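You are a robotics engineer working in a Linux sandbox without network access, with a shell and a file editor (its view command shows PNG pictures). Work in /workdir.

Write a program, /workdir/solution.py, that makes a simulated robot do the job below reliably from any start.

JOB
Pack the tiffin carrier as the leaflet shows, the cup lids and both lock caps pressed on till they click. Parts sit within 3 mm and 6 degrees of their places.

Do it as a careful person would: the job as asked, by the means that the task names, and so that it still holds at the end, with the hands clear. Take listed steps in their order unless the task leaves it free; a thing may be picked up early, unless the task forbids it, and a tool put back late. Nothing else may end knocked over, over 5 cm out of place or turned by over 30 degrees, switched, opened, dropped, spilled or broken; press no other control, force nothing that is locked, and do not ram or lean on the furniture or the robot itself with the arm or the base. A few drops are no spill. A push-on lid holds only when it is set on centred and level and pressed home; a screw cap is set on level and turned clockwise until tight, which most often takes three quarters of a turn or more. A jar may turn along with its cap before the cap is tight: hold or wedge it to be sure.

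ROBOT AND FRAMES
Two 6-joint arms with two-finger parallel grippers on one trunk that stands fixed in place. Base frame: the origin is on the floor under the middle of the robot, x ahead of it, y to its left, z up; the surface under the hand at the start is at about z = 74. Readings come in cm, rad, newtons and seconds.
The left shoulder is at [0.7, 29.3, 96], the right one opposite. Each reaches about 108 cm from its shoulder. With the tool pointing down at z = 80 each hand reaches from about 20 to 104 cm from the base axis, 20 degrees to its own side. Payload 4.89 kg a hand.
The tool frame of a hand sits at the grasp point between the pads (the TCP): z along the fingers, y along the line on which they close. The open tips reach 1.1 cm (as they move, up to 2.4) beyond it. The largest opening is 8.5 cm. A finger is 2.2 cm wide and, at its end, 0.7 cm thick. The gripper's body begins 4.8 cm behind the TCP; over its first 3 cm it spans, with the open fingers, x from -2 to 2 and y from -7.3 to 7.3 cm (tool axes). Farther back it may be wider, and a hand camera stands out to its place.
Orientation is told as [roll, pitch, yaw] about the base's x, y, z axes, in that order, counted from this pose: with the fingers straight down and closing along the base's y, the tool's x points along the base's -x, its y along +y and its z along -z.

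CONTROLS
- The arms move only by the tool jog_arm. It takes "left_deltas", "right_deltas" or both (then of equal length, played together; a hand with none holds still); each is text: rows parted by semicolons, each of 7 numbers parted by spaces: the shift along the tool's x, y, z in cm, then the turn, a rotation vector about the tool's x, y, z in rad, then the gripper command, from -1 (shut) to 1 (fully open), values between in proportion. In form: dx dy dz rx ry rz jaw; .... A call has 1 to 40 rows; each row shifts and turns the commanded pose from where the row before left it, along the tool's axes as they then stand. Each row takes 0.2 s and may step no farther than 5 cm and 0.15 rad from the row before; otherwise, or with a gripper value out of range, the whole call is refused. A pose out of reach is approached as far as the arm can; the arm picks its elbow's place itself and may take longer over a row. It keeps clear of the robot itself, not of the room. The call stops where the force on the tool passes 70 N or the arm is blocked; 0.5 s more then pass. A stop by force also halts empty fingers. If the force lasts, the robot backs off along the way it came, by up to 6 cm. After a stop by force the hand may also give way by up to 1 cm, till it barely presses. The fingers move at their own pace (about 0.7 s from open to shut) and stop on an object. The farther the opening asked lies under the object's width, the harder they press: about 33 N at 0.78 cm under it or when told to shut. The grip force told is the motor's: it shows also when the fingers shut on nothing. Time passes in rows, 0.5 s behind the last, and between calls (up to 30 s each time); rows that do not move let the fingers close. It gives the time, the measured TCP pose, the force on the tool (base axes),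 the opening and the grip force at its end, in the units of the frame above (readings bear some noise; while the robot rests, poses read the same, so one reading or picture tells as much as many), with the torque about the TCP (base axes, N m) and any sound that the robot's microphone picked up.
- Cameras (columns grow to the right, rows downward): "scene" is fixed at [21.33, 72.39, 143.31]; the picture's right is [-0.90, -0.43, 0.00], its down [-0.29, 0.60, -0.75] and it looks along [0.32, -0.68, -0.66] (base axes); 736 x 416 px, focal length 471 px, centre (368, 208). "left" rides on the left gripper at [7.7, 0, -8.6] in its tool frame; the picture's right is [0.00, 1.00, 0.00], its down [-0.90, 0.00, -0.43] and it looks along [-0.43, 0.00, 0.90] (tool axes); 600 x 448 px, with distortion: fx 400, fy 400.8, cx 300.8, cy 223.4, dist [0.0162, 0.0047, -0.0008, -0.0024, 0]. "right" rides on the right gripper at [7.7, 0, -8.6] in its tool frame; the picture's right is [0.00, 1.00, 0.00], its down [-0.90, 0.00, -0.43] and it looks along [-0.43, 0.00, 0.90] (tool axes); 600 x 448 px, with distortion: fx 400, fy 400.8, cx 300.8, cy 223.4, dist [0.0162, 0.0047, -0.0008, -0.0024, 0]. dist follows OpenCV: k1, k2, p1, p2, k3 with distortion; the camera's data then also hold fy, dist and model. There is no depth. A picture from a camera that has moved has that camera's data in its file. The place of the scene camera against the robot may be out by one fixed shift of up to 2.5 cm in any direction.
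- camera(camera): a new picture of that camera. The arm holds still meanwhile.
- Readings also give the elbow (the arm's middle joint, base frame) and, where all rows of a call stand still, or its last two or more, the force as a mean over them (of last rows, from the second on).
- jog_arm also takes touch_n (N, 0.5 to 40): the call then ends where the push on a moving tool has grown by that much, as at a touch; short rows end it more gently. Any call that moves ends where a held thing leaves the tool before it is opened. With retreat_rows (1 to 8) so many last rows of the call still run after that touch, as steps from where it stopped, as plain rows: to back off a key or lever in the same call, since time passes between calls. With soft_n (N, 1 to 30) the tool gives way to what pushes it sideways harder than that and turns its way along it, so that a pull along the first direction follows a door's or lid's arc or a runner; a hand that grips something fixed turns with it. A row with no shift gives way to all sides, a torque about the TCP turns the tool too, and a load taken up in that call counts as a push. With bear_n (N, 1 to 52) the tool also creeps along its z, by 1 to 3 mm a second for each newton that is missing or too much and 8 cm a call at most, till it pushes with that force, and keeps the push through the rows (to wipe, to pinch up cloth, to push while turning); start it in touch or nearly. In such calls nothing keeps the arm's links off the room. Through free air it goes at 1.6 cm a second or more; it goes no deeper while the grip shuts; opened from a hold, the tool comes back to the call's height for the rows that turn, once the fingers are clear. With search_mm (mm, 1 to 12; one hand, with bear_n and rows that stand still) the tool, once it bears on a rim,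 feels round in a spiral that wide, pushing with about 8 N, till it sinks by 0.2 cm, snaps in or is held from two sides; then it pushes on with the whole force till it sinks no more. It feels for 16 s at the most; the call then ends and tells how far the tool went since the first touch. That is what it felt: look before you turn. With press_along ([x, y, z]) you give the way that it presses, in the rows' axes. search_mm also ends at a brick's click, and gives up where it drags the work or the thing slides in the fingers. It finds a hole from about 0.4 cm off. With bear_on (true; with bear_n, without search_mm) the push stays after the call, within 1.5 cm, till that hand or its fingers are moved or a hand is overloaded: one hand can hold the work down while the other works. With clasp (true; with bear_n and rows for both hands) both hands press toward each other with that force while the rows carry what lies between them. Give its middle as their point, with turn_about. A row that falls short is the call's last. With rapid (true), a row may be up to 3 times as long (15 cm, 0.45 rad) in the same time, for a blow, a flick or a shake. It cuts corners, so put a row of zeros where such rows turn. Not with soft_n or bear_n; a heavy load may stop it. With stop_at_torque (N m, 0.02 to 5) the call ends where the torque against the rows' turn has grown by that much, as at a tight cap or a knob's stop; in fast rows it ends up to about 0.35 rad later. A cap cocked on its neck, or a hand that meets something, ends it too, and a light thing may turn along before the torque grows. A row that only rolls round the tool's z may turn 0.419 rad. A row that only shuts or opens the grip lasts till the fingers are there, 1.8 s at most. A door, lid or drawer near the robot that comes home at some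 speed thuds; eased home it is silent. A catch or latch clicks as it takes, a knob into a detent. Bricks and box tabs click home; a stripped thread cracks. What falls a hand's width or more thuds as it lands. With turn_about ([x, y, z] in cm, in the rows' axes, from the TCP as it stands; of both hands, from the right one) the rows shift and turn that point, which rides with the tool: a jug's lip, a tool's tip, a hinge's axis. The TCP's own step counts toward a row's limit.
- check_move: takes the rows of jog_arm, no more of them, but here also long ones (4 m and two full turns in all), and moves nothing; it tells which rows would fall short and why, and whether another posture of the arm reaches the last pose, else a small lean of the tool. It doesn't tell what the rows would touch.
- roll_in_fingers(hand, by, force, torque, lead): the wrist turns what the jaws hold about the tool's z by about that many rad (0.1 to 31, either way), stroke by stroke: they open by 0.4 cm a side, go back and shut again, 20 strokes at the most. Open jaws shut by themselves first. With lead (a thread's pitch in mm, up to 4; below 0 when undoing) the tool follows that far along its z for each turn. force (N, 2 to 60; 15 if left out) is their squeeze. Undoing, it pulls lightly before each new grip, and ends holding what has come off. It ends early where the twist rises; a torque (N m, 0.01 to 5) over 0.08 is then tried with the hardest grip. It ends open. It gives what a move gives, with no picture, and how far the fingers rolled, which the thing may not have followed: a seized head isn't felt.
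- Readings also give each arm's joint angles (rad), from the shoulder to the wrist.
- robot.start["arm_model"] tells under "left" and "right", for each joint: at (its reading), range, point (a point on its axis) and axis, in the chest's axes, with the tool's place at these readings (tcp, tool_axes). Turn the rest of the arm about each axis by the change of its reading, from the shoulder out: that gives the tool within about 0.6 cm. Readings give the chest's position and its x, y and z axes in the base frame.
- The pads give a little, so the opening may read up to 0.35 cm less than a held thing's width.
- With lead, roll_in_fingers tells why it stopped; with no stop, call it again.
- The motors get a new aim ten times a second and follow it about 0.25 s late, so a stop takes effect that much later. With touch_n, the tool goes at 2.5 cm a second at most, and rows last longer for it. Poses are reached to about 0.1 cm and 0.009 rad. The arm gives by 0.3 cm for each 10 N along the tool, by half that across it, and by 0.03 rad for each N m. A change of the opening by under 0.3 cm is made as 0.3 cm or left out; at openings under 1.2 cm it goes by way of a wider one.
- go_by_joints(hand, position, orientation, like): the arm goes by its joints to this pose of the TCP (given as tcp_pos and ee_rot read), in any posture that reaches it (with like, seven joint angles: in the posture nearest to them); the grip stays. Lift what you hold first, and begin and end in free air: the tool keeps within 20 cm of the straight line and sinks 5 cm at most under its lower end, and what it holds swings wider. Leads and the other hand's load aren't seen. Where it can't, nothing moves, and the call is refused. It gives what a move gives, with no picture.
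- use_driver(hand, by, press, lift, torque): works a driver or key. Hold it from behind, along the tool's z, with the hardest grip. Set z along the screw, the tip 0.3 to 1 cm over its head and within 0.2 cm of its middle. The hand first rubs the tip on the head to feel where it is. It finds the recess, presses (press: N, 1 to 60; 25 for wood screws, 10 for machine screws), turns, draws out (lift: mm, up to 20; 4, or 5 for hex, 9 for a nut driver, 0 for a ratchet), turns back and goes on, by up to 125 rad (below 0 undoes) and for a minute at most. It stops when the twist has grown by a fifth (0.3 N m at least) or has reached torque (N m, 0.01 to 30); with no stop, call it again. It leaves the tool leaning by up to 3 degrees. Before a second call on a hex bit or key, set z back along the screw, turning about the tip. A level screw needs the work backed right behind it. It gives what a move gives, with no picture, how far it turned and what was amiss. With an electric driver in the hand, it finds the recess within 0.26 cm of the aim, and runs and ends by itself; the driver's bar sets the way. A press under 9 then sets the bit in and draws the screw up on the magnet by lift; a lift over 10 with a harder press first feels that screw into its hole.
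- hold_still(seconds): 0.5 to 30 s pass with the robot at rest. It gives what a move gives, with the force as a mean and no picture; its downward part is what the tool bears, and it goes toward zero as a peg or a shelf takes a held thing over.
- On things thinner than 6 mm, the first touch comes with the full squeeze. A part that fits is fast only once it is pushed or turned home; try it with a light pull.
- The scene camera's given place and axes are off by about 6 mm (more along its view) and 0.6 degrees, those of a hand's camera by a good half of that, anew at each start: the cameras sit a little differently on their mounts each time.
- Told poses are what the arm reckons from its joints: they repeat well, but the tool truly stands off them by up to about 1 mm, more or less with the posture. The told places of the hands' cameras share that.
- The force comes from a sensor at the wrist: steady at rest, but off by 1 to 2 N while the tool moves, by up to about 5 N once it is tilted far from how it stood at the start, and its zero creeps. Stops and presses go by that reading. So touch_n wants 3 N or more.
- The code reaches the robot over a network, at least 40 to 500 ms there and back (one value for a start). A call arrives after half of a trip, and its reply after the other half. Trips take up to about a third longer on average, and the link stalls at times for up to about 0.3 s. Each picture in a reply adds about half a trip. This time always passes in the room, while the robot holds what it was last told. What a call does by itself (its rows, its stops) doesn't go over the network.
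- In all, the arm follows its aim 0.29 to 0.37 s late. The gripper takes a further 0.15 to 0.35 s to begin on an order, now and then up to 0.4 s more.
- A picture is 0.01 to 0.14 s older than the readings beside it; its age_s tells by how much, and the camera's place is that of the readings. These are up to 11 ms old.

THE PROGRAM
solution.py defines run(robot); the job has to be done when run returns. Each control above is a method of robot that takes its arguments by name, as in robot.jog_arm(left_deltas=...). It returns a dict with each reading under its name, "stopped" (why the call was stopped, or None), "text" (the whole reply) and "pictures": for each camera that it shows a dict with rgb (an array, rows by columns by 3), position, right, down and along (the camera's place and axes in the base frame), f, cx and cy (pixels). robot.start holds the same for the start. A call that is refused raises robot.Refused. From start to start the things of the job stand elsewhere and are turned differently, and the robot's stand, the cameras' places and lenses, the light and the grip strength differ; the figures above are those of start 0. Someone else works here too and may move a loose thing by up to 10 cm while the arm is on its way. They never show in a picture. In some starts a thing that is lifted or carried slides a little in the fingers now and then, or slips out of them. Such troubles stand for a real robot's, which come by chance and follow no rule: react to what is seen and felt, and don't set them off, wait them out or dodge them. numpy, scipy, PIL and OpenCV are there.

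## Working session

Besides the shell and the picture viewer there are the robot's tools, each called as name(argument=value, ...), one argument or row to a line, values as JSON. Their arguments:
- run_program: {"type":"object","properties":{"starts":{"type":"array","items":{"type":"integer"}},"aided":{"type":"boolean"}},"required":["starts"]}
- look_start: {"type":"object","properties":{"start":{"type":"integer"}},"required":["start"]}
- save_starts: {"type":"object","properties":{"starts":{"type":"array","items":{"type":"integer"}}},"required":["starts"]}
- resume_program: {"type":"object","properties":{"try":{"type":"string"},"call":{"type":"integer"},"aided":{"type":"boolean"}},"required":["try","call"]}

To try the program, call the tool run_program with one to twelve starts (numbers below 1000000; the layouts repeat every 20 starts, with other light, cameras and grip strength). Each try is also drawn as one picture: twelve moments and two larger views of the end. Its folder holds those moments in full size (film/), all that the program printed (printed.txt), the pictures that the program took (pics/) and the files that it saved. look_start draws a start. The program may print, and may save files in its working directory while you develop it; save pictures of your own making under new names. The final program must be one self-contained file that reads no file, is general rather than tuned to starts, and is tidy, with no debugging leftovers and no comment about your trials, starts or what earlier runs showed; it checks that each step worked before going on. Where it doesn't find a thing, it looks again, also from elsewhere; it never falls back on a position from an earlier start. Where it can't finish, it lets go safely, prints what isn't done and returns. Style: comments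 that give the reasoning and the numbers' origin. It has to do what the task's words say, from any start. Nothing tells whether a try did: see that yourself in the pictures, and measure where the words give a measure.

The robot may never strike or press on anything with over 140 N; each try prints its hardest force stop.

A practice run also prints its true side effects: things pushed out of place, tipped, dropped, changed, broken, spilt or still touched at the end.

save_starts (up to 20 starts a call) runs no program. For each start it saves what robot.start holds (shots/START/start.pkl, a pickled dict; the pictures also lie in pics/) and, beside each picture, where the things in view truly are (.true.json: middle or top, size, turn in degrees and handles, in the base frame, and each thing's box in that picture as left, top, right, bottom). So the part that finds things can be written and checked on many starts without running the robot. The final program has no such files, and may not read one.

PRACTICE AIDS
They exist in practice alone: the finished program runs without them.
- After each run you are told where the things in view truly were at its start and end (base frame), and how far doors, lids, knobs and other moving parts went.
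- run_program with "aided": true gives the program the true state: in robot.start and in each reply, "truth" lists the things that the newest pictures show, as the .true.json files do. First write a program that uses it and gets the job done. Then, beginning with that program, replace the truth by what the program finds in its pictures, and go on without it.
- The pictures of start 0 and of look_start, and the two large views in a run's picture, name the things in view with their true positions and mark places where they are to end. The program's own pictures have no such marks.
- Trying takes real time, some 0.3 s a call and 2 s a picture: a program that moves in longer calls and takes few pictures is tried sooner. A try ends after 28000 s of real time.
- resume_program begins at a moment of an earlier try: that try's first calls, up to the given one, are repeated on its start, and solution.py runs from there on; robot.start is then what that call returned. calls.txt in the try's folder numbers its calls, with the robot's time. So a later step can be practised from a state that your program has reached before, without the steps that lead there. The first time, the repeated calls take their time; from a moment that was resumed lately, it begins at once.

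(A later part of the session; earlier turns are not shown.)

```bash
cd /workdir; cat src/50_* src/60_*
```

```text
# ---------------------------------------------------------------------------- keeping clear

# The hand behind its fingers, as boxes in the tool frame with 4 mm to spare: linkage, base,
# camera, and the plug box opposite the camera.
HAND_BOXES = np.array([(-2, 2, -7.3, 7.3, -11, -4.8), (-3.9, 3.9, -4.2, 4.2, -18, -7.8),
                       (3.5, 9.6, -1.6, 1.6, -13, -7), (-5.9, -3, -1.8, 1.8, -13, -8.8)]) + (-0.4, 0.4) * 3
LINK_RADIUS = 6.0


class Part:
    def __init__(self, kind, place):
        self.kind, self.pose = kind, place
        self.seat = None  # once it is packed: its pose in the carrier's frame

    @property
    def middle(self):
        return moved(self.pose, self.kind.middle)

    @property
    def shell(self):
        return moved(self.pose, self.kind.shell)


def raised(frame, by):
    return shift(z=by) @ frame


def backed(tool, by):
    """The tool drawn back as nearly straight up as keeps its fingers on both sides of a part.

    Fingers that lean by over 40 degrees may reach in under something, so they also draw back along themselves.
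    """
    closing, fingers = tool[:3, 1], tool[:3, 2]
    return shift(*(by * unit((0, 0, 1) - closing * closing[2] - fingers * (fingers[2] > -0.77)))) @ tool


class Room:
    """What one arm has to keep clear of, at one opening and with or without a load."""

    def __init__(self, side, board, things, opening, load=None, hold=None):
        self.side, self.to_board = side, inverse(board.pose)
        self.points = np.vstack([thing.shell for thing in (board, *things)])
        self.tall = self.points[self.points[:, 2] > BOARD + 7]
        self.boxes = np.vstack([finger_boxes(opening), HAND_BOXES])
        corners = np.vstack([box_corners(box) for box in self.boxes])
        self.corners = np.vstack([corners, corners * (1, -1, 1)])
        self.hold = hold if load else None
        if load is not None:
            self.load_box = np.c_[load.kind.shell.min(0), load.kind.shell.max(0)]
            self.load_box[2, 0] = 0
            self.corners = np.vstack([self.corners, moved(hold, load.kind.body[::3])])

    def gap(self, tool, links):
        """The least distance from hand, load, wrist and forearm to anything; below 0 they overlap."""
        corners = moved(tool, self.corners)
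        over_board = (abs(moved(self.to_board, corners)[:, :2]) < np.divide(Board.size, 2)).all(1)
        gaps = [3.0, (corners[:, 2] - np.where(over_board, BOARD, TABLE)).min(), links[:, 2].min() - LINK_RADIUS - BOARD]
        near = self.points[((self.points > corners.min(0) - 3) & (self.points < corners.max(0) + 3)).all(1)]
        if len(near):
            local = moved(inverse(tool), near).T
            local[1] = abs(local[1])  # the hand is the same on both sides
            gaps.append(np.maximum(self.boxes.T[0::2, :, None] - local[:, None],
                                   local[:, None] - self.boxes.T[1::2, :, None]).max(0).min())
            if self.hold is not None:
                local = moved(inverse(tool @ self.hold), near)
                gaps.append(np.maximum(self.load_box[:, 0] - local, local - self.load_box[:, 1]).max(1).min())
        tall = self.tall[self.tall[:, 2] > links[:, 2].min() - LINK_RADIUS - 3]
        if len(tall):
            gaps.append(length(tall[:, None] - links, axis=2).min() - LINK_RADIUS)
        return min(gaps)

    def gaps(self, tools):
        return np.array([self.gap(tool, links) for tool, links in zip(tools, posture(self.side, tools)[3])])

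    def strain(self, tool, rise, way=raised):
        """The cost of coming down to a pose from `rise` above it; infinite where that can't be."""
        if tool[2, 2] > -0.35:
            return math.inf
        column = np.array([way(tool, by) for by in np.linspace(0, rise, 1 + math.ceil(rise / 2))])
        if not reachable(self.side, column).all():
            return math.inf
        span, roll, _, links = posture(self.side, column)
        gap = math.inf
        for step, step_links in zip(column, links):
            gap = min(gap, self.gap(step, step_links))
            if gap < 0.03:
                return math.inf
        return 6 * max(0, 0.5 - gap) + max(0, span.max() - 77) / 2 + abs(roll[0]) / 4

    def lifted(self, tool, height, longest=80.6):
        """The pose at no less than this height, drawn in toward the shoulder till the arm's span is short enough."""
        tool = raised(tool, max(0, height - tool[2, 3]))
        for _ in range(30):
            span, _, bearing, _ = posture(self.side, tool[None])
            if span[0] < longest:
                break
            tool = shift(-math.cos(bearing[0]), -math.sin(bearing[0])) @ tool
        return tool

    def route(self, start, goal, ceiling):
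        """Waypoints up, over and down: the best trade between a short way and a wide berth, or None."""
        ends = np.array([start, goal])
        end_gaps, longest = self.gaps(ends) - 0.15, max(80.7, posture(self.side, ends)[0][0] + 0.1)
        lowest = max(start[2, 3], goal[2, 3])
        if gap_between(start, goal) > 6:
            lowest = max(lowest, *(ceiling + tool[2, 3] - moved(tool, self.corners)[:, 2].min() for tool in ends))
        routes = [[goal]] if min(start[2, 3], goal[2, 3]) >= lowest - 3 or gap_between(start, goal) <= 6 else []
        for height in np.arange(lowest, max(lowest + 8, 114), 3.5):
            up, down = self.lifted(start, height), self.lifted(goal, height)
            routes.append([up, down, goal])
            # A leaning tool stretches the arm as it spins, so it may have to do that nearer to the shoulder.
            routes += [[up, self.lifted(up, 0, span), self.lifted(down, 0, span), down, goal] for span in (76, 70, 62)]
        best, best_cost = None, math.inf
        for waypoints in routes:
            tools = np.vstack([glide(self.side, a, b, 1.5) for a, b in zip([start] + waypoints, waypoints)])
            if len(tools) >= best_cost or not reachable(self.side, tools[len(tools) > 3 and 3:], longest).all():
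                continue
            # It keeps 1 cm off everything, except near the plumb line of an end that has less room.
            steps = np.diff(np.vstack([[start], tools]), axis=0)
            gain = 0.05 * np.cumsum(length(steps[:, :2, 3], axis=1) + 10 * length(steps[:, :3, :3], axis=(1, 2)))
            needed = np.minimum(1.0, np.minimum(end_gaps[0] + gain, end_gaps[1] + gain[-1] - gain))
            gaps = self.gaps(tools)
            cost = len(tools) + 10 * (np.maximum(0, 2 - gaps) ** 2).sum()
            if (gaps > needed).all() and cost < best_cost:
                best, best_cost = waypoints, cost
        return best

# ---------------------------------------------------------------------------- knowing where things are

class Carrier(Kind):
    """The frame with all that is packed so far, as one model made of what shows on top."""

    name, distance = "carrier", 29
    least_shown = 0.12  # a load hides most of it

    def __init__(self, packed):
        top = [part for part in packed if part.kind.threaded or part.kind is FRAME][-1]
        self.height = 2 * moved(top.seat, top.kind.middle)[2]
        self.whole, self.pieces = [top], np.zeros((0, 7))
        lids = [part for part in packed if part.kind in (COVER, HANDLE)]
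        if lids or top is not packed[-1]:  # the tier's floor, or its rim too, is covered
            tier = [part for part in packed if part.kind in TIERS][-1]
            self.whole = lids
            # In the shadow of a held tier the navy rim stands out only by its colour.
            rim = edge(Tier.rim[:, :3], WARM)
            if top.kind not in (HANDLE, CAP):  # the handle's sleeves hide the eyes
                self.pieces = self.seated(tier, Tier.eyes if lids else np.vstack([rim, Tier.eyes]))

    @staticmethod
    def seated(part, edges):
        return np.c_[moved(part.seat, edges[:, :3]), edges[:, 3:6] @ part.seat[:3, :3].T, edges[:, 6]]

    def edges(self, eye):
        return np.vstack([self.pieces] + [self.seated(part, part.kind.edges(moved(inverse(part.seat), eye)))
                                          for part in self.whole])


class Bench:
    """The two arms and the map of the work place, and all the ways of looking that keep it true."""

    def __init__(self, robot):
        self.arms = [Arm(robot, side) for side in ("left", "right")]
        self.board = Part(Board(), upright((70, 0, TABLE)))  # a stand-in until the first survey
        self.leaflet, self.pins = [], []
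        self.parts, self.packed = [], []
        self.carrier_seen_by = None
        self.strays = {}  # the kinds of which one went astray, each with a height at which it may lie

    @property
    def frame(self):
        return self.packed[0]

    def loose(self, kind):
        return [part for part in self.parts if part.kind is kind and part.seat is None]

    def in_carrier(self, kind, place):
        middle = moved(place, kind.middle)
        return (length(middle[:2] - self.frame.pose[:2, 3]) < ROD_X + 1
                and middle[2] > self.frame.pose[2, 3] + 0.7 + kind.middle[2])

    def room(self, arm, opening=None, without=None):
        """What the arm meets as it is, or, with an opening, what the bare hand would meet."""
        things = [part for part in self.parts + self.leaflet + self.pins if part not in (without, arm.load)]
        if opening is None:
            return Room(arm.side, self.board, things, arm.opening, arm.load, arm.hold)
        return Room(arm.side, self.board, things, opening)

    # ---- moving about

    def route(self, arm, goal):
        # Any loose thing may have been moved unseen, so the way leads over the tallest of them:
        # the bare frame, and later the handle.
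        tallest = ROD_TOP if len(self.packed) < 2 else HANDLE.height
        return self.room(arm).route(arm.aim, goal, BOARD + tallest + 1.5)

    def park(self, arm):
        """Out of the other arm's way, high up in front of the arm's own shoulder."""
        spot = shift(40, 52 if arm.side == "left" else -52, 110) @ DOWN
        if length(arm.aim[:3, 3] - spot[:3, 3]) > 1:
            self.travel(arm, spot, alone=False)

    def travel(self, arm, goal, alone=True):
        for other in self.arms:
            if alone and other is not arm:
                self.park(other)
        route = self.route(arm, goal)
        if route is None:
            raise Setback(f"the {arm.side} hand finds no free way")
        arm.move(*route, step=3.0 if arm.load else 4.5)

    def view(self, arm, target, distance, dislike, without=None):
        """Takes a picture from the free viewpoint that is least disliked.

        dislike(direction, tool) is a cost in degrees; the direction points from the target to the eye.
        """
        arm.opening = FULL_OPENING  # the fingers leave the picture's middle on the way
        room = self.room(arm)
        screens = np.vstack([part.shell for part in self.parts if part is not without]) - target
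        screens = screens[(screens[:, 2] > 1) & (length(screens, axis=1) < distance)]
        options = []
        for yaw, pitch, extra in itertools.product(range(-180, 180, 20), (-36, -24, -12, 0, 11, 21), (0, 4, 9)):
            tool = arm.viewpoint(target, distance + extra, yaw, pitch)
            direction = unit(moved(tool, arm.mount[:3, 3]) - target)
            in_the_way = (length(np.cross(screens, direction), axis=1) < 2.5).sum() if without else 0
            swing = math.degrees(length(untwist(inverse(arm.aim) @ tool)[3:]))
            options.append((dislike(direction, tool) + 2 * extra + swing / 12 + min(in_the_way, 40), tool))
        options.sort(key=lambda option: option[0])
        tools = np.array([tool for _, tool in options])
        for tool in tools[reachable(arm.side, tools)]:
            if room.gaps(tool[None])[0] > 1.5 and self.route(arm, tool):
                self.travel(arm, tool)
                return arm.shoot()
        raise Setback(f"the {arm.side} hand finds no place to look from")

    def view_twice(self, arm, target, distance, without=None, apart=40):
        """One picture from above and one from aside, which together give height and tilt."""
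        first = self.view(arm, target, distance, lambda way, _: angle_between(way, (0, 0, 1)), without)
        second = self.view(arm, target, distance, lambda way, _: (
            abs(angle_between(way, first.eye - target) - apart) + angle_between(way, (0, 0, 1)) / 4), without)
        return [first, second]

    # ---- the whole table

    def sweep(self, yaw=0):
        """Overlapping pictures from 46 cm, by each arm of its half of the table."""
        shots = []
        for arm, sign in zip(self.arms, (1, -1)):
            arm.opening = FULL_OPENING
            for x, y, pitch in ((60, 2, 12), (60, 26, 12), (60, 50, 12), (82, 50, 0), (82, 26, 0), (82, 2, 0)):
                tool = arm.viewpoint((x, sign * y, BOARD), 46, sign * yaw, pitch)
                self.travel(arm, self.room(arm).lifted(tool, 0))
                shots.append(arm.shoot())
        return shots

    def is_taken(self, kind, place):
        """True far off the board, on the leaflet, whose drawings mimic the parts, and where a known part stands."""
        if (abs(moved(inverse(self.board.pose), place[:3, 3])[:2]) > np.divide(Board.size, 2) + 22).any():
            return True
        for leaflet in self.leaflet:
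            behind, aside, _ = moved(inverse(leaflet.pose), place[:3, 3])
            if behind > -2.5 and abs(aside) < 22 + behind:
                return True
        if kind in self.strays:  # it may have fallen into or onto another part
            return any(length(part.middle - moved(place, kind.middle)) < 1.3 for part in self.parts)
        return any(length(part.shell[:, :2] - place[:2, 3], axis=1).min() < 1.0
                   or gap_between(part.pose, place) < min(part.kind.radius, part.kind.distance / 5)
                   for part in self.parts if part.shell[:, 2].max() > place[2, 3] + 0.3)

    def missing(self, kind):
        return kind.count - sum(part.kind is kind for part in self.parts)

    def add_missing(self, kind, shots):
        lies, found = [(BOARD, 0)], []
        if kind in self.strays:
            lies = list(itertools.product({BOARD, self.strays[kind]}, range(len(kind.rests))))
        # Sunlight washes a colour out and shade blends it with the table's, so till the parts are
        # found for sure, the limits are also tried narrower and wider. Such finds count for less.
        for leeway, least in ((0, 0.75), (-0.05, 0.7), (0.07, 0.7), (0.14, 0.65), (0.22, 0.5)):
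            if self.missing(kind):
                found += [(score - abs(leeway), place) for floor, way in lies
                          for score, place in detect(kind, shots, self.is_taken, floor, way, leeway)]
            for score, place in sorted(found, key=lambda result: -result[0]):
                if score > least and self.missing(kind) and not self.is_taken(kind, place):
                    self.parts.append(Part(kind, place))

    def map_out(self, shots, kinds):
        # In any light the board is redder than the table, by 5 on that channel's scale.
        contrast, place = find_rectangle(self.board.kind, shots, BOARD, lambda shot: shot.channels[RED].clip(-2, 5) / 5,
                                         lambda points: np.ones(len(points)))
        if contrast < 0.2:
            raise Setback("the work board was not found")
        self.board.pose = fit(self.board.kind, place, shots, spread(2, 2, 0, 0, 0, 3))[0]
        # Its known colour then tells each camera's tint. The redder half of the samples is bare board.
        spots = moved(self.board.pose, list(itertools.product(range(-16, 17), range(-43, 44), [1])))
        for arm in self.arms:
            seen = np.vstack([sample(shot.tinted, shot.project(spots))[shot.shows(spots), :2] for shot in shots if shot.arm is arm])
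            redness = seen @ (1, -1)
            arm.tint = np.median(seen[redness > np.median(redness)], axis=0) - Board.colour

        def just_behind_board(points):
            behind, aside, _ = moved(inverse(self.board.pose), points).T
            return (behind > 16) & (behind < 38) & (abs(aside) < 40)

        contrast, place = find_rectangle(Leaflet(), shots, TABLE, lambda shot: shot.mask(Leaflet.colour) / 255, just_behind_board)
        self.leaflet = [Part(Leaflet(), place)] if contrast > 0.25 else []
        self.parts = []
        for kind in kinds:
            self.add_missing(kind, shots)

    def calibrate(self, arm):
        """Finds how the camera truly sits on the hand, which is some millimetres off what is told.

        A tier is seen from all sides; only the true mount lets one pose of it fit every picture.
        """
        home = np.array([70, 15 if arm.side == "left" else -15, BOARD])
        tiers = sorted((part for part in self.parts if part.kind in TIERS), key=lambda part: length(part.middle - home))
        for tier in tiers * 2:
            shots, felt = [], []
            for yaw, pitch in ((0, 21), (0, -24), (-80, 0), (-140, 11), (80, 0), (140, 11)):
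                wish = arm.viewpoint(tier.middle, 27, yaw, pitch)
                shots.append(self.view(arm, tier.middle, 27, lambda _, tool: 3 * math.degrees(
                    length(untwist(inverse(wish) @ tool)[3:]))))
                felt.append(np.array(arm.reading("tcp_pos")))
            # The told camera and the told TCP differ by the told mount and by one fixed shift.
            turned = np.vstack([np.c_[shot.tool[:3, :3], np.eye(3)] for shot in shots])
            apart = np.concatenate([shot.told[:3, 3] - tcp for shot, tcp in zip(shots, felt)])
            arm.mount[:3, 3] = np.linalg.lstsq(turned, apart, rcond=None)[0][:3]
            start = fit_any_yaw(tier.kind, fit(tier.kind, tier.pose, shots[:1], LEVEL, (30, 15, 8))[0], shots[0], LEVEL)[0]
            place, change = start, np.r_[np.zeros(6), untwist(arm.correction)]
            for reach in (24, 16, 12, 8, 5, 3, 2, 2):
                matches = [Match(shot, tier.kind, place, reach) for shot in shots]
                levers = np.vstack([np.c_[m.levers(start), -m.levers(m.shot.camera)] for m in matches])
                change += robust_step(matches, levers, reach, np.r_[FREE, spread(0.5, 0.5, 0.5, 0.5, 0.5, 0.5)], change)
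                place, arm.correction = start @ twist(change[:6]), twist(change[6:])
            if min(agreement([Match(shot, tier.kind, place, 3)]) for shot in shots) > 0.5:
                return
            arm.correction = np.eye(4)
        raise Setback(f"the {arm.side} camera could not be calibrated")

    def survey(self):
        shots = self.sweep()
        self.map_out(shots, (*TIERS, FRAME, COVER))
        for arm in self.arms[::-1]:
            self.calibrate(arm)
        self.map_out(shots, (*TIERS, FRAME, COVER, LID, CUP, ROTI, VADAI, HANDLE, CAP))
        for kind in KINDS:
            self.search(kind)
        self.packed = self.loose(FRAME)
        self.frame.seat = np.eye(4)
        self.set_carrier(FRAME.levelled(self.frame.pose))

    def search(self, kind, arm=None, near=None):
        """Looks for the parts of a kind that are not on the map: near a point, then all over from three sides."""
        if near is not None:
            self.add_missing(kind, self.view_twice(arm, near, kind.distance + 16, apart=25))
        for yaw in (-50, 50, 0):
            if self.missing(kind):
                shots = self.sweep(yaw)
                for other in KINDS:
                    self.add_missing(other, shots)
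        if self.missing(kind):
            raise Setback(f"a {kind.name} is nowhere to be seen")

    # ---- single parts

    def measure(self, part, shots):
        """The pose of a part from close pictures, or None where it isn't there."""
        kind, reaches = part.kind, (24, 14, 8, 5, 3, 2)
        place, score = fit(kind, part.pose, shots, FREE, reaches)
        if score < 0.85:  # a part that is tipped or turned can mislead a fit that starts from the old pose
            middle, yaw = moved(place, kind.middle), kind.rest_of(place)[1]
            guesses = [place, *tipped(kind, kind.levelled(place))] + [
                fit_any_yaw(kind, guess, shots[0], LEVEL)[0] for way in range(len(kind.rests))
                for guess in (kind.centred(way, middle, yaw), kind.resting(way, (*middle[:2], BOARD), yaw))]
            place, score = best_fit(kind, guesses, shots, FREE, len(guesses), reaches[1:])
        flat, flat_score = fit(kind, kind.levelled(place), shots, spread(1, 1, 1, 0, 0, 10), (5, 3, 2))
        if flat_score > score - 0.07:
            place, score = flat, flat_score
        return place if score > 0.58 else None

    def find(self, arm, part):
        """Brings a loose part's pose up to date and gives the pictures. If it is gone, it is searched for."""
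        kind = part.kind
        for farther in (0, 4):
            shots = self.view_twice(arm, part.middle, kind.distance + farther, part)
            place = self.measure(part, shots)
            if place is not None:
                break
        else:
            self.parts.remove(part)
            self.strays[kind] = part.middle[2] - kind.middle[2] if self.in_carrier(kind, part.pose) else BOARD
            self.search(kind, arm, part.middle)
            raise Setback(f"the {kind.name} was not where it was expected")
        part.pose = place
        if kind is LID and abs(place[2, 2]) > 0.7 and shows_hollow(place, shots[0]) != (place[2, 2] < 0):
            part.pose = fit(LID, place @ LID.resting(2), shots, spread(0.2, 0.2, 0.2, 1, 1, 0), (3, 2))[0]
        if kind is CAP and place[2, 0] < 0.7:
            self.face_cap(arm, part, shots)
        return shots

    def face_cap(self, arm, cap, shots):
        """Tells a lying cap's ends apart by the dark bore, as its outline hardly does."""
        axis = cap.pose[:3, 0]
        shot = self.view(arm, cap.middle, 14, lambda way, _: 2 * min(
            angle_between(way, (0, 0, 0.9) + sign * axis) for sign in (-1, 1)), cap)
        toward = cap.pose @ turn("z", 180 if np.dot(shot.eye - cap.middle, axis) > 0 else 0)
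        end = fit(CAP, toward, [shot], spread(0.3, 0.3, 0.1, 0, 0, 3), (14, 8, 5, 3))[0] @ CAP.lying
        bore, face = (sample(shot.colours, shot.project(moved(end, lathe(rings, count=12))))[:, 2]
                      for rings in ([(0.08, 0), (0.16, 0), (0.24, 0)], [(0.62, 0)]))
        # The bore has a fifth of the brass's brightness at most, the closed end about as much.
        cap.pose = toward if np.percentile(bore, 25) < 0.45 * np.median(face) else toward @ turn("z", 180)
        place = self.measure(cap, shots)
        if place is None or place[:3, 0] @ cap.pose[:3, 0] < 0.9:
            raise Setback("the lock cap's ends could not be told apart")
        cap.pose = place

    # ---- the carrier

    def set_carrier(self, place):
        for part in self.packed:
            part.pose = place @ part.seat

    def fit_carrier(self, shots, doubt, reaches=(12, 8, 5, 3, 2)):
        """Updates the carrier's pose where the pictures bear it out. Gives their agreement."""
        place, score = fit(Carrier(self.packed), self.frame.pose, shots, doubt, reaches)
        if score > 0.58:
            self.set_carrier(place)
        return score

    def find_carrier(self, arm):
        """Measures the carrier with the arm that will load it, as the two arms differ by up to 2 mm."""
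        carrier = Carrier(self.packed)
        for distance in (carrier.distance, carrier.distance + 12, carrier.distance):
            shots = self.view_twice(arm, moved(self.frame.pose, carrier.middle), distance)
            if self.fit_carrier(shots, spread(3, 3, 0.5, 0, 0, 20), (24, 14, 8, 5, 3, 2)) > 0.58:
                self.carrier_seen_by = arm
                return
            # It may have been moved by up to 10 cm.
            guesses = [shift(x, y) @ self.frame.pose for x, y in itertools.product(range(-12, 13, 2), repeat=2)]
            place = best_fit(carrier, guesses, shots[:1], LEVEL, 12, (16, 12, 8, 5))[0]
            place, score = fit_any_yaw(carrier, place, shots[0], LEVEL)
            if score > 0.58:  # of the two ways round, take the one that keeps the filled seats filled
                self.set_carrier(place @ turn("z", 0 if place[:3, 0] @ self.frame.pose[:3, 0] > 0 else 180))
        raise Setback("the carrier was not found")
```

```bash
cd /workdir; cat src/70_*
```

```text
# ---------------------------------------------------------------------------- the job

# The leaflet's steps after the frame, in its order, with each part's place in the frame's axes.
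# The frame's plate is 1.3 high, each tier adds 4.7 and has a floor of 0.5.
STEPS = (
    (GREEN_TIER, [shift(z=1.3)]),
    (CUP, [shift(x, y, 1.8) for x, y in CUP_SEATS]),
    (LID, [shift(x, y, 3.8) for x, y in CUP_SEATS]),
    (CREAM_TIER, [shift(z=6.0)]),
    (ROTI, [shift(0, y, 6.5) for y in (-2.5, 2.5)]),
    (PINK_TIER, [shift(z=10.7)]),
    (VADAI, [shift(x, y, 11.2) for x, y in VADAI_SEATS]),
    (COVER, [shift(z=15.3)]),
    (HANDLE, [shift(z=15.3)]),
    (CAP, [shift(x, 0, 17.6) @ inverse(CAP.lying) for x in (-ROD_X, ROD_X)]),
)

Stance = collections.namedtuple("Stance", "cost tool opening")
Plan = collections.namedtuple("Plan", "cost arm part grasp pick put key")
NO_STANCE = Stance(math.inf, None, None)


class Packer(Bench):

    def __init__(self, robot):
        super().__init__(robot)
        self.failures = collections.Counter()  # by a plan's key, so that a new try goes about it differently

    # ---- planning

    def rise(self, kind, place):
        """How far a part has to go straight up from a place before it is free to travel."""
        if not self.in_carrier(kind, place):
            return 5.0
        return max(5.0, self.frame.pose[2, 3] + ROD_TOP + 0.7 - moved(place, kind.shell)[:, 2].min())

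    def stances(self, arm, part, place):
        """For each of the kind's grasps, the best way to hold the part at a place."""
        kind, rise = part.kind, self.rise(part.kind, place)
        room = functools.lru_cache(None)(lambda opening: self.room(arm, opening, part))
        stances = []
        for grasp in kind.grasps():
            best = NO_STANCE
            for tool in (place @ spin @ grasp.tool for spin in kind.spins()):
                # Shut, the hand goes straight up or down; level pads bear the weight best.
                shut = room(grasp.width).strain(tool, rise) / 2 + 5 * abs(tool[2, 1])
                for play in (kind.play, 0.45, 0.25):
                    cost, opening = shut + 6 * max(0, 0.6 - play), grasp.width + 2 * play
                    if cost < best.cost:
                        cost += room(opening).strain(tool, rise, backed)
                    if cost < best.cost:
                        best = Stance(cost, tool, opening)
            stances.append(best)
        return stances

    def combine(self, arm, part, picks, puts):
        return min((Plan(grasp.cost + pick.cost + put.cost + 1.5 * self.failures[arm, part, number],
                         arm, part, grasp, pick, put, (arm, part, number))
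                    for number, (grasp, pick, put) in enumerate(zip(part.kind.grasps(), picks, puts))),
                   key=lambda plan: plan.cost)

    def plan(self, arms, parts, goal):
        """The cheapest way for one of the arms to carry one of the parts straight to the goal."""
        plans = []
        for arm in arms:
            puts = self.stances(arm, parts[0], raised(goal, parts[0].kind.drop))
            plans += [self.combine(arm, part, self.stances(arm, part, part.pose), puts) for part in parts]
        return min(plans, key=lambda plan: plan.cost + (plan.arm is not self.carrier_seen_by))

    def free_places(self, part, way):
        """Places on the board with room for the part, lying in this way, and the fingers; those both arms reach first."""
        kind = part.kind
        half = np.divide(Board.size, 2) - kind.radius - 0.5
        spots = moved(self.board.pose, [(x, y, 1.0) for x in np.arange(-half[0], half[0], 3)
                                        for y in np.arange(-half[1], half[1], 3)])
        others = np.vstack([other.shell for other in self.parts + self.pins if other is not part])[:, :2]
        for spot in sorted(spots, key=lambda spot: length(spot[:2] - (55, 0))):
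            for yaw in range(0, 360 if way % 2 or kind is CAP else kind.spin, 45):
                place = kind.resting(way, spot, yaw)
                if length(others[:, None] - moved(place, kind.shell[::3])[:, :2], axis=2).min() > 2.5:
                    yield place

    def plan_relay(self, part, goal):
        """A carry to a free place on the board, from where the part can go to the goal or be righted further."""
        kind, best, best_cost = part.kind, None, math.inf
        now = kind.rest_of(part.pose)[0]
        picks = [self.stances(arm, part, part.pose) for arm in self.arms]
        puts = [self.stances(arm, part, raised(goal, kind.drop)) for arm in self.arms]
        for way in sorted({max(now - 1, 0), now}):
            for tried, place in zip(range(32), self.free_places(part, way)):
                there = [self.stances(arm, part, place) for arm in self.arms]
                onward = puts if way == 0 else [self.stances(arm, part, kind.resting(
                    way - 1, (*place[:2, 3], BOARD), kind.rest_of(place)[1])) for arm in self.arms]
                first, second = (min(map(self.combine, self.arms, [part] * 2, *ends), key=lambda plan: plan.cost)
                                 for ends in ((picks, there), (there, onward)))
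                cost = first.cost - first.grasp.cost + second.cost - second.grasp.cost
                if cost < best_cost:
                    best, best_cost = first, cost
                if best_cost < 7 + tried / 2:
                    break
            if best:
                return best
        raise Setback(f"no hand can bring the {kind.name} to its place")

    # ---- picking and placing

    def pick(self, plan):
        arm, part, kind = plan.arm, plan.part, plan.part.kind
        hold, rise = inverse(plan.grasp.tool), self.rise(kind, part.pose)
        arm.grip(plan.pick.opening)
        self.travel(arm, backed(plan.pick.tool, rise))
        if rise > 5:
            arm.move(backed(plan.pick.tool, 5), step=2.0)
        # A last look: from here the hand only goes straight down, so little of the arm's error is left.
        place, score = fit(kind, plan.pick.tool @ hold, [arm.shoot()], spread(0.3, 0.3, 0, 0, 0, 2))
        if score < 0.55:
            raise Setback(f"the {kind.name} is no longer under the hand")
        part.pose, tool = place, place @ plan.grasp.tool
        arm.move(backed(tool, 4.5), step=1.0)
        try:
            if arm.feel_to(tool) > 0.3:
                raise Setback(f"the fingers met something on their way to the {kind.name}")
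            if not arm.close_on(kind, plan.grasp.width):
                raise Setback(f"the fingers did not get hold of the {kind.name}")
        except Setback:
            self.let_go(arm, plan.pick.opening, rise)
            raise
        arm.load, arm.hold = part, hold
        if kind is HANDLE and not self.pins:
            self.pins = [Part(Pins(), place)]
        arm.move(raised(tool, rise), step=1.0)
        if kind.soft:  # so light a grip may have left it behind unfelt
            self.check_hold(arm)

    def let_go(self, arm, opening, rise):
        if arm.load:
            arm.load.pose, arm.load = arm.aim @ arm.hold, None
        arm.grip(opening)
        arm.follow(arm.path_to(backed(arm.aim, 3), 0.6))
        arm.move(backed(arm.aim, rise - 3), step=2.0)

    def check_hold(self, arm):
        """Sees how the part sits in the fingers, where it may have slid. Gives the picture."""
        shot, kind = arm.shoot(), arm.load.kind
        pads = upright(moved(shot.tool, (0, moved(arm.hold, kind.middle)[1], tip_reach(arm.width) - 0.8)),
                       yaw_of(shot.tool @ turn("z", 90)) - 90)

        def slid(slack):
            guesses = [raised(pads @ turn("y", swing) @ inverse(pads) @ shot.tool @ arm.hold, -down)
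                       for down in (0, 0.5, 1.0) for swing in {-slack[4], 0, slack[4]}]
            return best_fit(kind, guesses, [shot], spread(*slack), 3, (24, 14, 8, 5, 3, 2), pads)

        # One picture tells a tilt only to some degrees, and a like part behind can mimic one,
        # so a tilt has to fit well and clearly better than none.
        place, score = slid(np.multiply(kind.slack, (1, 1, 1, 0, 0, 1)))
        tilted, tilted_score = slid(kind.slack)
        if tilted_score > max(score + 0.1, 0.7):
            place, score = tilted, tilted_score
        if score < 0.35:
            if arm.holds(kind):
                raise Setback(f"the {kind.name} is not seen in the fingers")
            raise Slipped(f"the {kind.name} is not in the fingers")
        arm.hold = inverse(shot.tool) @ place
        shot.hide(moved(place, kind.body))
        return shot

    def hover(self, arm, seat, rise):
        """Holds the load straight over a seat in the carrier, by what the pictures there show of both."""
        for _ in range(3):
            tool = raised(self.frame.pose @ seat @ inverse(arm.hold), rise)
            self.travel(arm, tool) if gap_between(tool, arm.aim) > 3 else arm.move(tool, step=1.5)
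            shot = self.check_hold(arm)
            # A carrier that is elsewhere gives under 0.4. The cover may hide it altogether, and
            # then its place as measured before the pick has to do.
            if (self.fit_carrier([shot], spread(0.15, 0.15, 0, 0, 0, 0.7)) < 0.42
                    and Match(shot, Carrier(self.packed), self.frame.pose, 3).enough_shown):
                raise Setback("the carrier is not seen under the hand")
            off = untwist(inverse(arm.aim) @ raised(self.frame.pose @ seat @ inverse(arm.hold), rise))
            if length(off[:3]) < 0.4 and length(off[3:]) < 0.06:
                return

    def put_in(self, plan):
        arm, kind = plan.arm, plan.part.kind
        seat = inverse(self.frame.pose) @ plan.put.tool @ inverse(plan.grasp.tool)
        high = self.rise(kind, self.frame.pose @ seat)
        low = high if kind.threaded else min(high, 5.5)
        if low < high:
            self.hover(arm, seat, high)
        # A cup has only 1.1 mm of play in its ring; where it meets the ring, it is tried all round.
        for nudge in [(0, 0, 0)] * 2 + list(circle(0.3 if kind.threaded else 0.15, count=6)[[0, 3, 1, 4, 2, 5]]):
            self.hover(arm, seat, low)
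            tool = shift(*nudge) @ self.frame.pose @ seat @ inverse(arm.hold)
            arm.move(raised(tool, low - 0.1), step=1.0)
            if self.lower(arm, tool, seat):
                self.let_go(arm, plan.put.opening, high)
                return
            arm.move(raised(tool, low), step=0.7)
        raise Setback(f"the {kind.name} does not go into its place")

    @staticmethod
    def lower(arm, tool, seat):
        """Takes the load down to its seat. False where something stops it on the way."""
        kind = arm.load.kind
        deeper = 0.0 if kind.drop else 0.3  # what is set down by touch is aimed a little into its seat
        if kind.eye is None:
            # A ring stops a cup 7 mm too high, a rim a lid 10 mm. An unpressed lid rests up to 5 mm high.
            return arm.feel_to(raised(tool, -deeper)) < (0.38 if kind.drop else deeper + 0.56)
        # Slowly over the rods' pointed tips. Once 3 mm of them are in, a firmer push lets them guide it.
        left = arm.feel_to(raised(tool, ROD_TOP - 0.9 - moved(seat, kind.eye)[2]))
        if kind is CAP and 0 < left < 0.85:
            # The narrow bore catches on the tip when it is 1 mm off. Stirred by as much, it slides on.
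            arm.bear([shift(*point) @ arm.aim for point in 2 * list(circle(0.1, count=8))], 6, (0, 0, -1))
            arm.ease_off(0.3)
            return arm.aim[2, 3] < tool[2, 3] + 0.55
        return left < 0.65 and arm.feel_to(raised(tool, -deeper), 6.0) < deeper + 0.75

    def put_down(self, arm, place, opening):
        """Sets the load down by touch at a pose of it on the board, or where it was taken."""
        rise = self.rise(arm.load.kind, place)
        self.travel(arm, raised(place @ inverse(arm.hold), rise))
        try:
            self.check_hold(arm)
        except Slipped:
            raise
        except Setback:
            pass  # set down by touch, it comes to no harm wherever it is in the fingers
        tool = place @ inverse(arm.hold)
        arm.move(raised(tool, rise - 0.1), step=1.0)
        arm.feel_to(raised(tool, -0.15 if arm.load.kind.soft else -0.3))
        self.let_go(arm, opening, rise)

    def unload(self, arm, opening):
        """Frees the hand: back where the load was taken, else at a free place, else straight down."""
        room = self.room(arm, opening, arm.load)
        places = self.free_places(arm.load, arm.load.kind.rest_of(arm.load.pose)[0])
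        elsewhere = (place for place in itertools.islice(places, 60) if room.strain(place @ inverse(arm.hold), 5) < 5)
        for place in itertools.chain([arm.load.pose], itertools.islice(elsewhere, 3)):
            try:
                return self.put_down(arm, place, opening)
            except Slipped:
                raise
            except Setback:
                if not arm.load:
                    raise
        height = moved(arm.aim @ arm.hold, arm.load.kind.body)[:, 2].min() - TABLE
        arm.feel_to(raised(arm.aim, -height))
        self.let_go(arm, opening, max(5, height))

    def carry(self, plan):
        arm, part = plan.arm, plan.part
        goal = plan.put.tool @ inverse(plan.grasp.tool)
        try:
            try:
                self.pick(plan)
                if self.in_carrier(part.kind, goal):
                    self.put_in(plan)
                else:
                    self.put_down(arm, goal, plan.put.opening)
            except Setback as trouble:
                self.failures[plan.key] += 1
                if arm.load and not isinstance(trouble, Slipped):
                    self.unload(arm, plan.pick.opening)
                raise
        except Slipped:
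            place = part.kind.levelled(arm.aim @ arm.hold)
            floor = goal[2, 3] - part.kind.drop if self.in_carrier(part.kind, place) else BOARD
            self.let_go(arm, plan.grasp.width + 0.5, max(5, BOARD + ROD_TOP + 3 - arm.aim[2, 3]))
            part.pose = raised(place, floor - place[2, 3])
            self.find(arm, part)  # before anything else, or a hand might run into it
            raise

    # ---- checking and pressing

    def goal(self, kind, seat):
        """Where a part belongs. A lid belongs on its cup as that really stands."""
        goal = self.frame.pose @ seat
        if kind is LID:
            cup = min((part for part in self.packed if part.kind is CUP), key=lambda cup: gap_between(cup.pose, goal))
            goal[:2, 3] = cup.pose[:2, 3]
        return goal

    def sits(self, part, seat):
        """Whether a part, as last measured, is at its place: within 3 mm and 6 degrees, less a margin."""
        kind, goal = part.kind, self.goal(part.kind, seat)
        off = part.middle - moved(goal, kind.middle)
        swing = min(math.degrees(length(untwist(inverse(goal @ spin) @ part.pose)[3:])) for spin in kind.spins())
        if kind is CAP:  # till it is pressed, it may lean on its rod by twice as much
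            swing = angle_between(part.pose[:3, 0], goal[:3, 0]) / 2
        elif kind.spin < 180:
            swing = angle_between(part.pose[:3, 2], goal[:3, 2])
        # The rods themselves hold what is threaded on them, and the frame may have given a little.
        return length(off[:2]) < (0.5 if kind.threaded else 0.28) and abs(off[2]) < 0.4 and swing < 5

    def check(self, arm, part, seat):
        shots = self.find(arm, part)
        if not self.in_carrier(part.kind, part.pose):
            return False
        if not part.kind.threaded:
            self.fit_carrier(shots, spread(0.3, 0.3, 0.3, 0, 0, 2))
        return self.sits(part, seat)

    def press_stance(self, arm, part, top, opening, rise):
        room, best = self.room(arm, opening, part), NO_STANCE
        for yaw, lean in itertools.product(range(0, 360, 15), range(-24, 25, 6)):
            tool = shift(*top) @ turn("z", yaw) @ edge_pinch((0, 0, 0), opening, lean)
            cost = abs(lean) / 4 + 3 * (lean != 0)  # flat fingertips keep it level
            if cost < best.cost:
                cost += room.strain(tool, rise)
            if cost < best.cost:
                best = Stance(cost, tool, opening)
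        return best

    def press(self, arm, part):
        """Presses a lid or a cap with the fingertips, harder and harder, till it clicks."""
        if part.kind is LID:
            top, opening, rise, push = part.middle + (0, 0, 0.8), 2.0, self.rise(LID, part.pose), np.array([0, 0, -1.0])
        else:  # the rods stand outside the frame's foot, so the push aims inward or it would tip the frame
            top, opening, rise = part.middle + (0, 0, 1.05), 0.0, 2.0
            push = unit((0, 0, -1) + 0.15 * unit((self.frame.pose[:3, 3] - top) * (1, 1, 0)))
        stances = {other: self.press_stance(other, part, top, opening, rise) for other in self.arms}
        arm = min(stances, key=lambda other: stances[other].cost + 2 * (other is not arm) + self.failures[other, part])
        self.failures[arm, part] += 1
        tool = stances[arm].tool
        if tool is None:
            raise Setback(f"no hand can press on the {part.kind.name}")
        arm.grip(opening)
        self.travel(arm, raised(tool, rise))
        arm.move(raised(tool, 1.2), step=1.5)
        arm.clicked = False
        if 0 < arm.feel_to(raised(tool, -0.6)) < 1.1:
            # Under a fingertip's edge a cap cocks on its rod. Rocked by 2.5 mm, it passes through level.
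            touch, sideways = arm.aim, tool[:3, 0] * (1, 1, 0) * 0.25 * (abs(tool[2, 0]) > 0.05)
            rocking = [shift(*sideways * math.sin(angle)) @ touch for angle in np.linspace(0, 2 * math.pi, 17)]
            for force, rows in itertools.product((14, 24, 34, 43, 52), ([touch] * 6, rocking)):
                if not arm.clicked and (rows is not rocking or sideways.any()):
                    arm.bear(rows, force, push)
        arm.move(raised(tool, 3.5), step=0.7)  # the arm has given by up to 2.5 cm
        arm.shoot()
        arm.move(raised(tool, rise), step=2.0)
        if not arm.clicked:
            raise Setback(f"the {part.kind.name} did not click")

    # ---- the steps

    def attempt(self, kind, seat):
        """One try at filling a seat. False where it only brought the part within reach."""
        self.search(kind)
        # A part that lies amiss in the carrier is in the way of any other.
        parts = [part for part in self.loose(kind) if self.in_carrier(kind, part.pose)] or self.loose(kind)
        cost, arm, part, *_ = self.plan(self.arms, parts, self.goal(kind, seat))
        if cost > TOO_HARD:  # perhaps only by the rough pose, so the nearer arm takes a close look
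            arm = self.arms[int(part.pose[1, 3] < 0)]
        elif self.carrier_seen_by is not arm:
            self.find_carrier(arm)
        if not self.check(arm, part, seat):
            goal = self.goal(kind, seat)
            plan = self.plan([arm], [part], goal)
            if plan.cost > TOO_HARD or self.carrier_seen_by is not arm:
                if self.plan(self.arms, [part], goal).cost > TOO_HARD:
                    self.carry(self.plan_relay(part, goal))
                return False
            self.carry(plan)
            if not self.check(arm, part, seat):
                raise Setback(f"the {kind.name} does not sit right")
        if kind in (LID, CAP):
            self.press(arm, part)
        part.seat = seat if kind.threaded else inverse(self.frame.pose) @ part.pose
        self.packed.append(part)
        if kind.threaded and kind is not CAP:
            self.set_carrier(shift(*(part.pose[:2, 3] - self.frame.pose[:2, 3])) @ self.frame.pose)
        return True

    def fill(self, kind, seat):
        for _ in range(10):
            try:
                if self.attempt(kind, seat):
                    return
            except Setback as trouble:
                print(f"Trying again: {trouble}.")
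                self.carrier_seen_by = None
        raise Setback(f"the {kind.name} could not be packed")

    def stand_clear(self):
        for arm in self.arms:
            try:
                self.park(arm)
            except Setback as trouble:
                print(f"Not parked: {trouble}.")


def run(robot):
    packer = Packer(robot)
    to_do = [(kind, seat) for kind, seats in STEPS for seat in seats]
    try:
        packer.survey()
        while to_do:
            packer.fill(*to_do[0])
            to_do.pop(0)
        print("The tiffin carrier is packed.")
    except Setback as trouble:
        print(f"Giving up: {trouble}. Not packed: {', '.join(kind.name for kind, _ in to_do)}.")
    packer.stand_clear()
```

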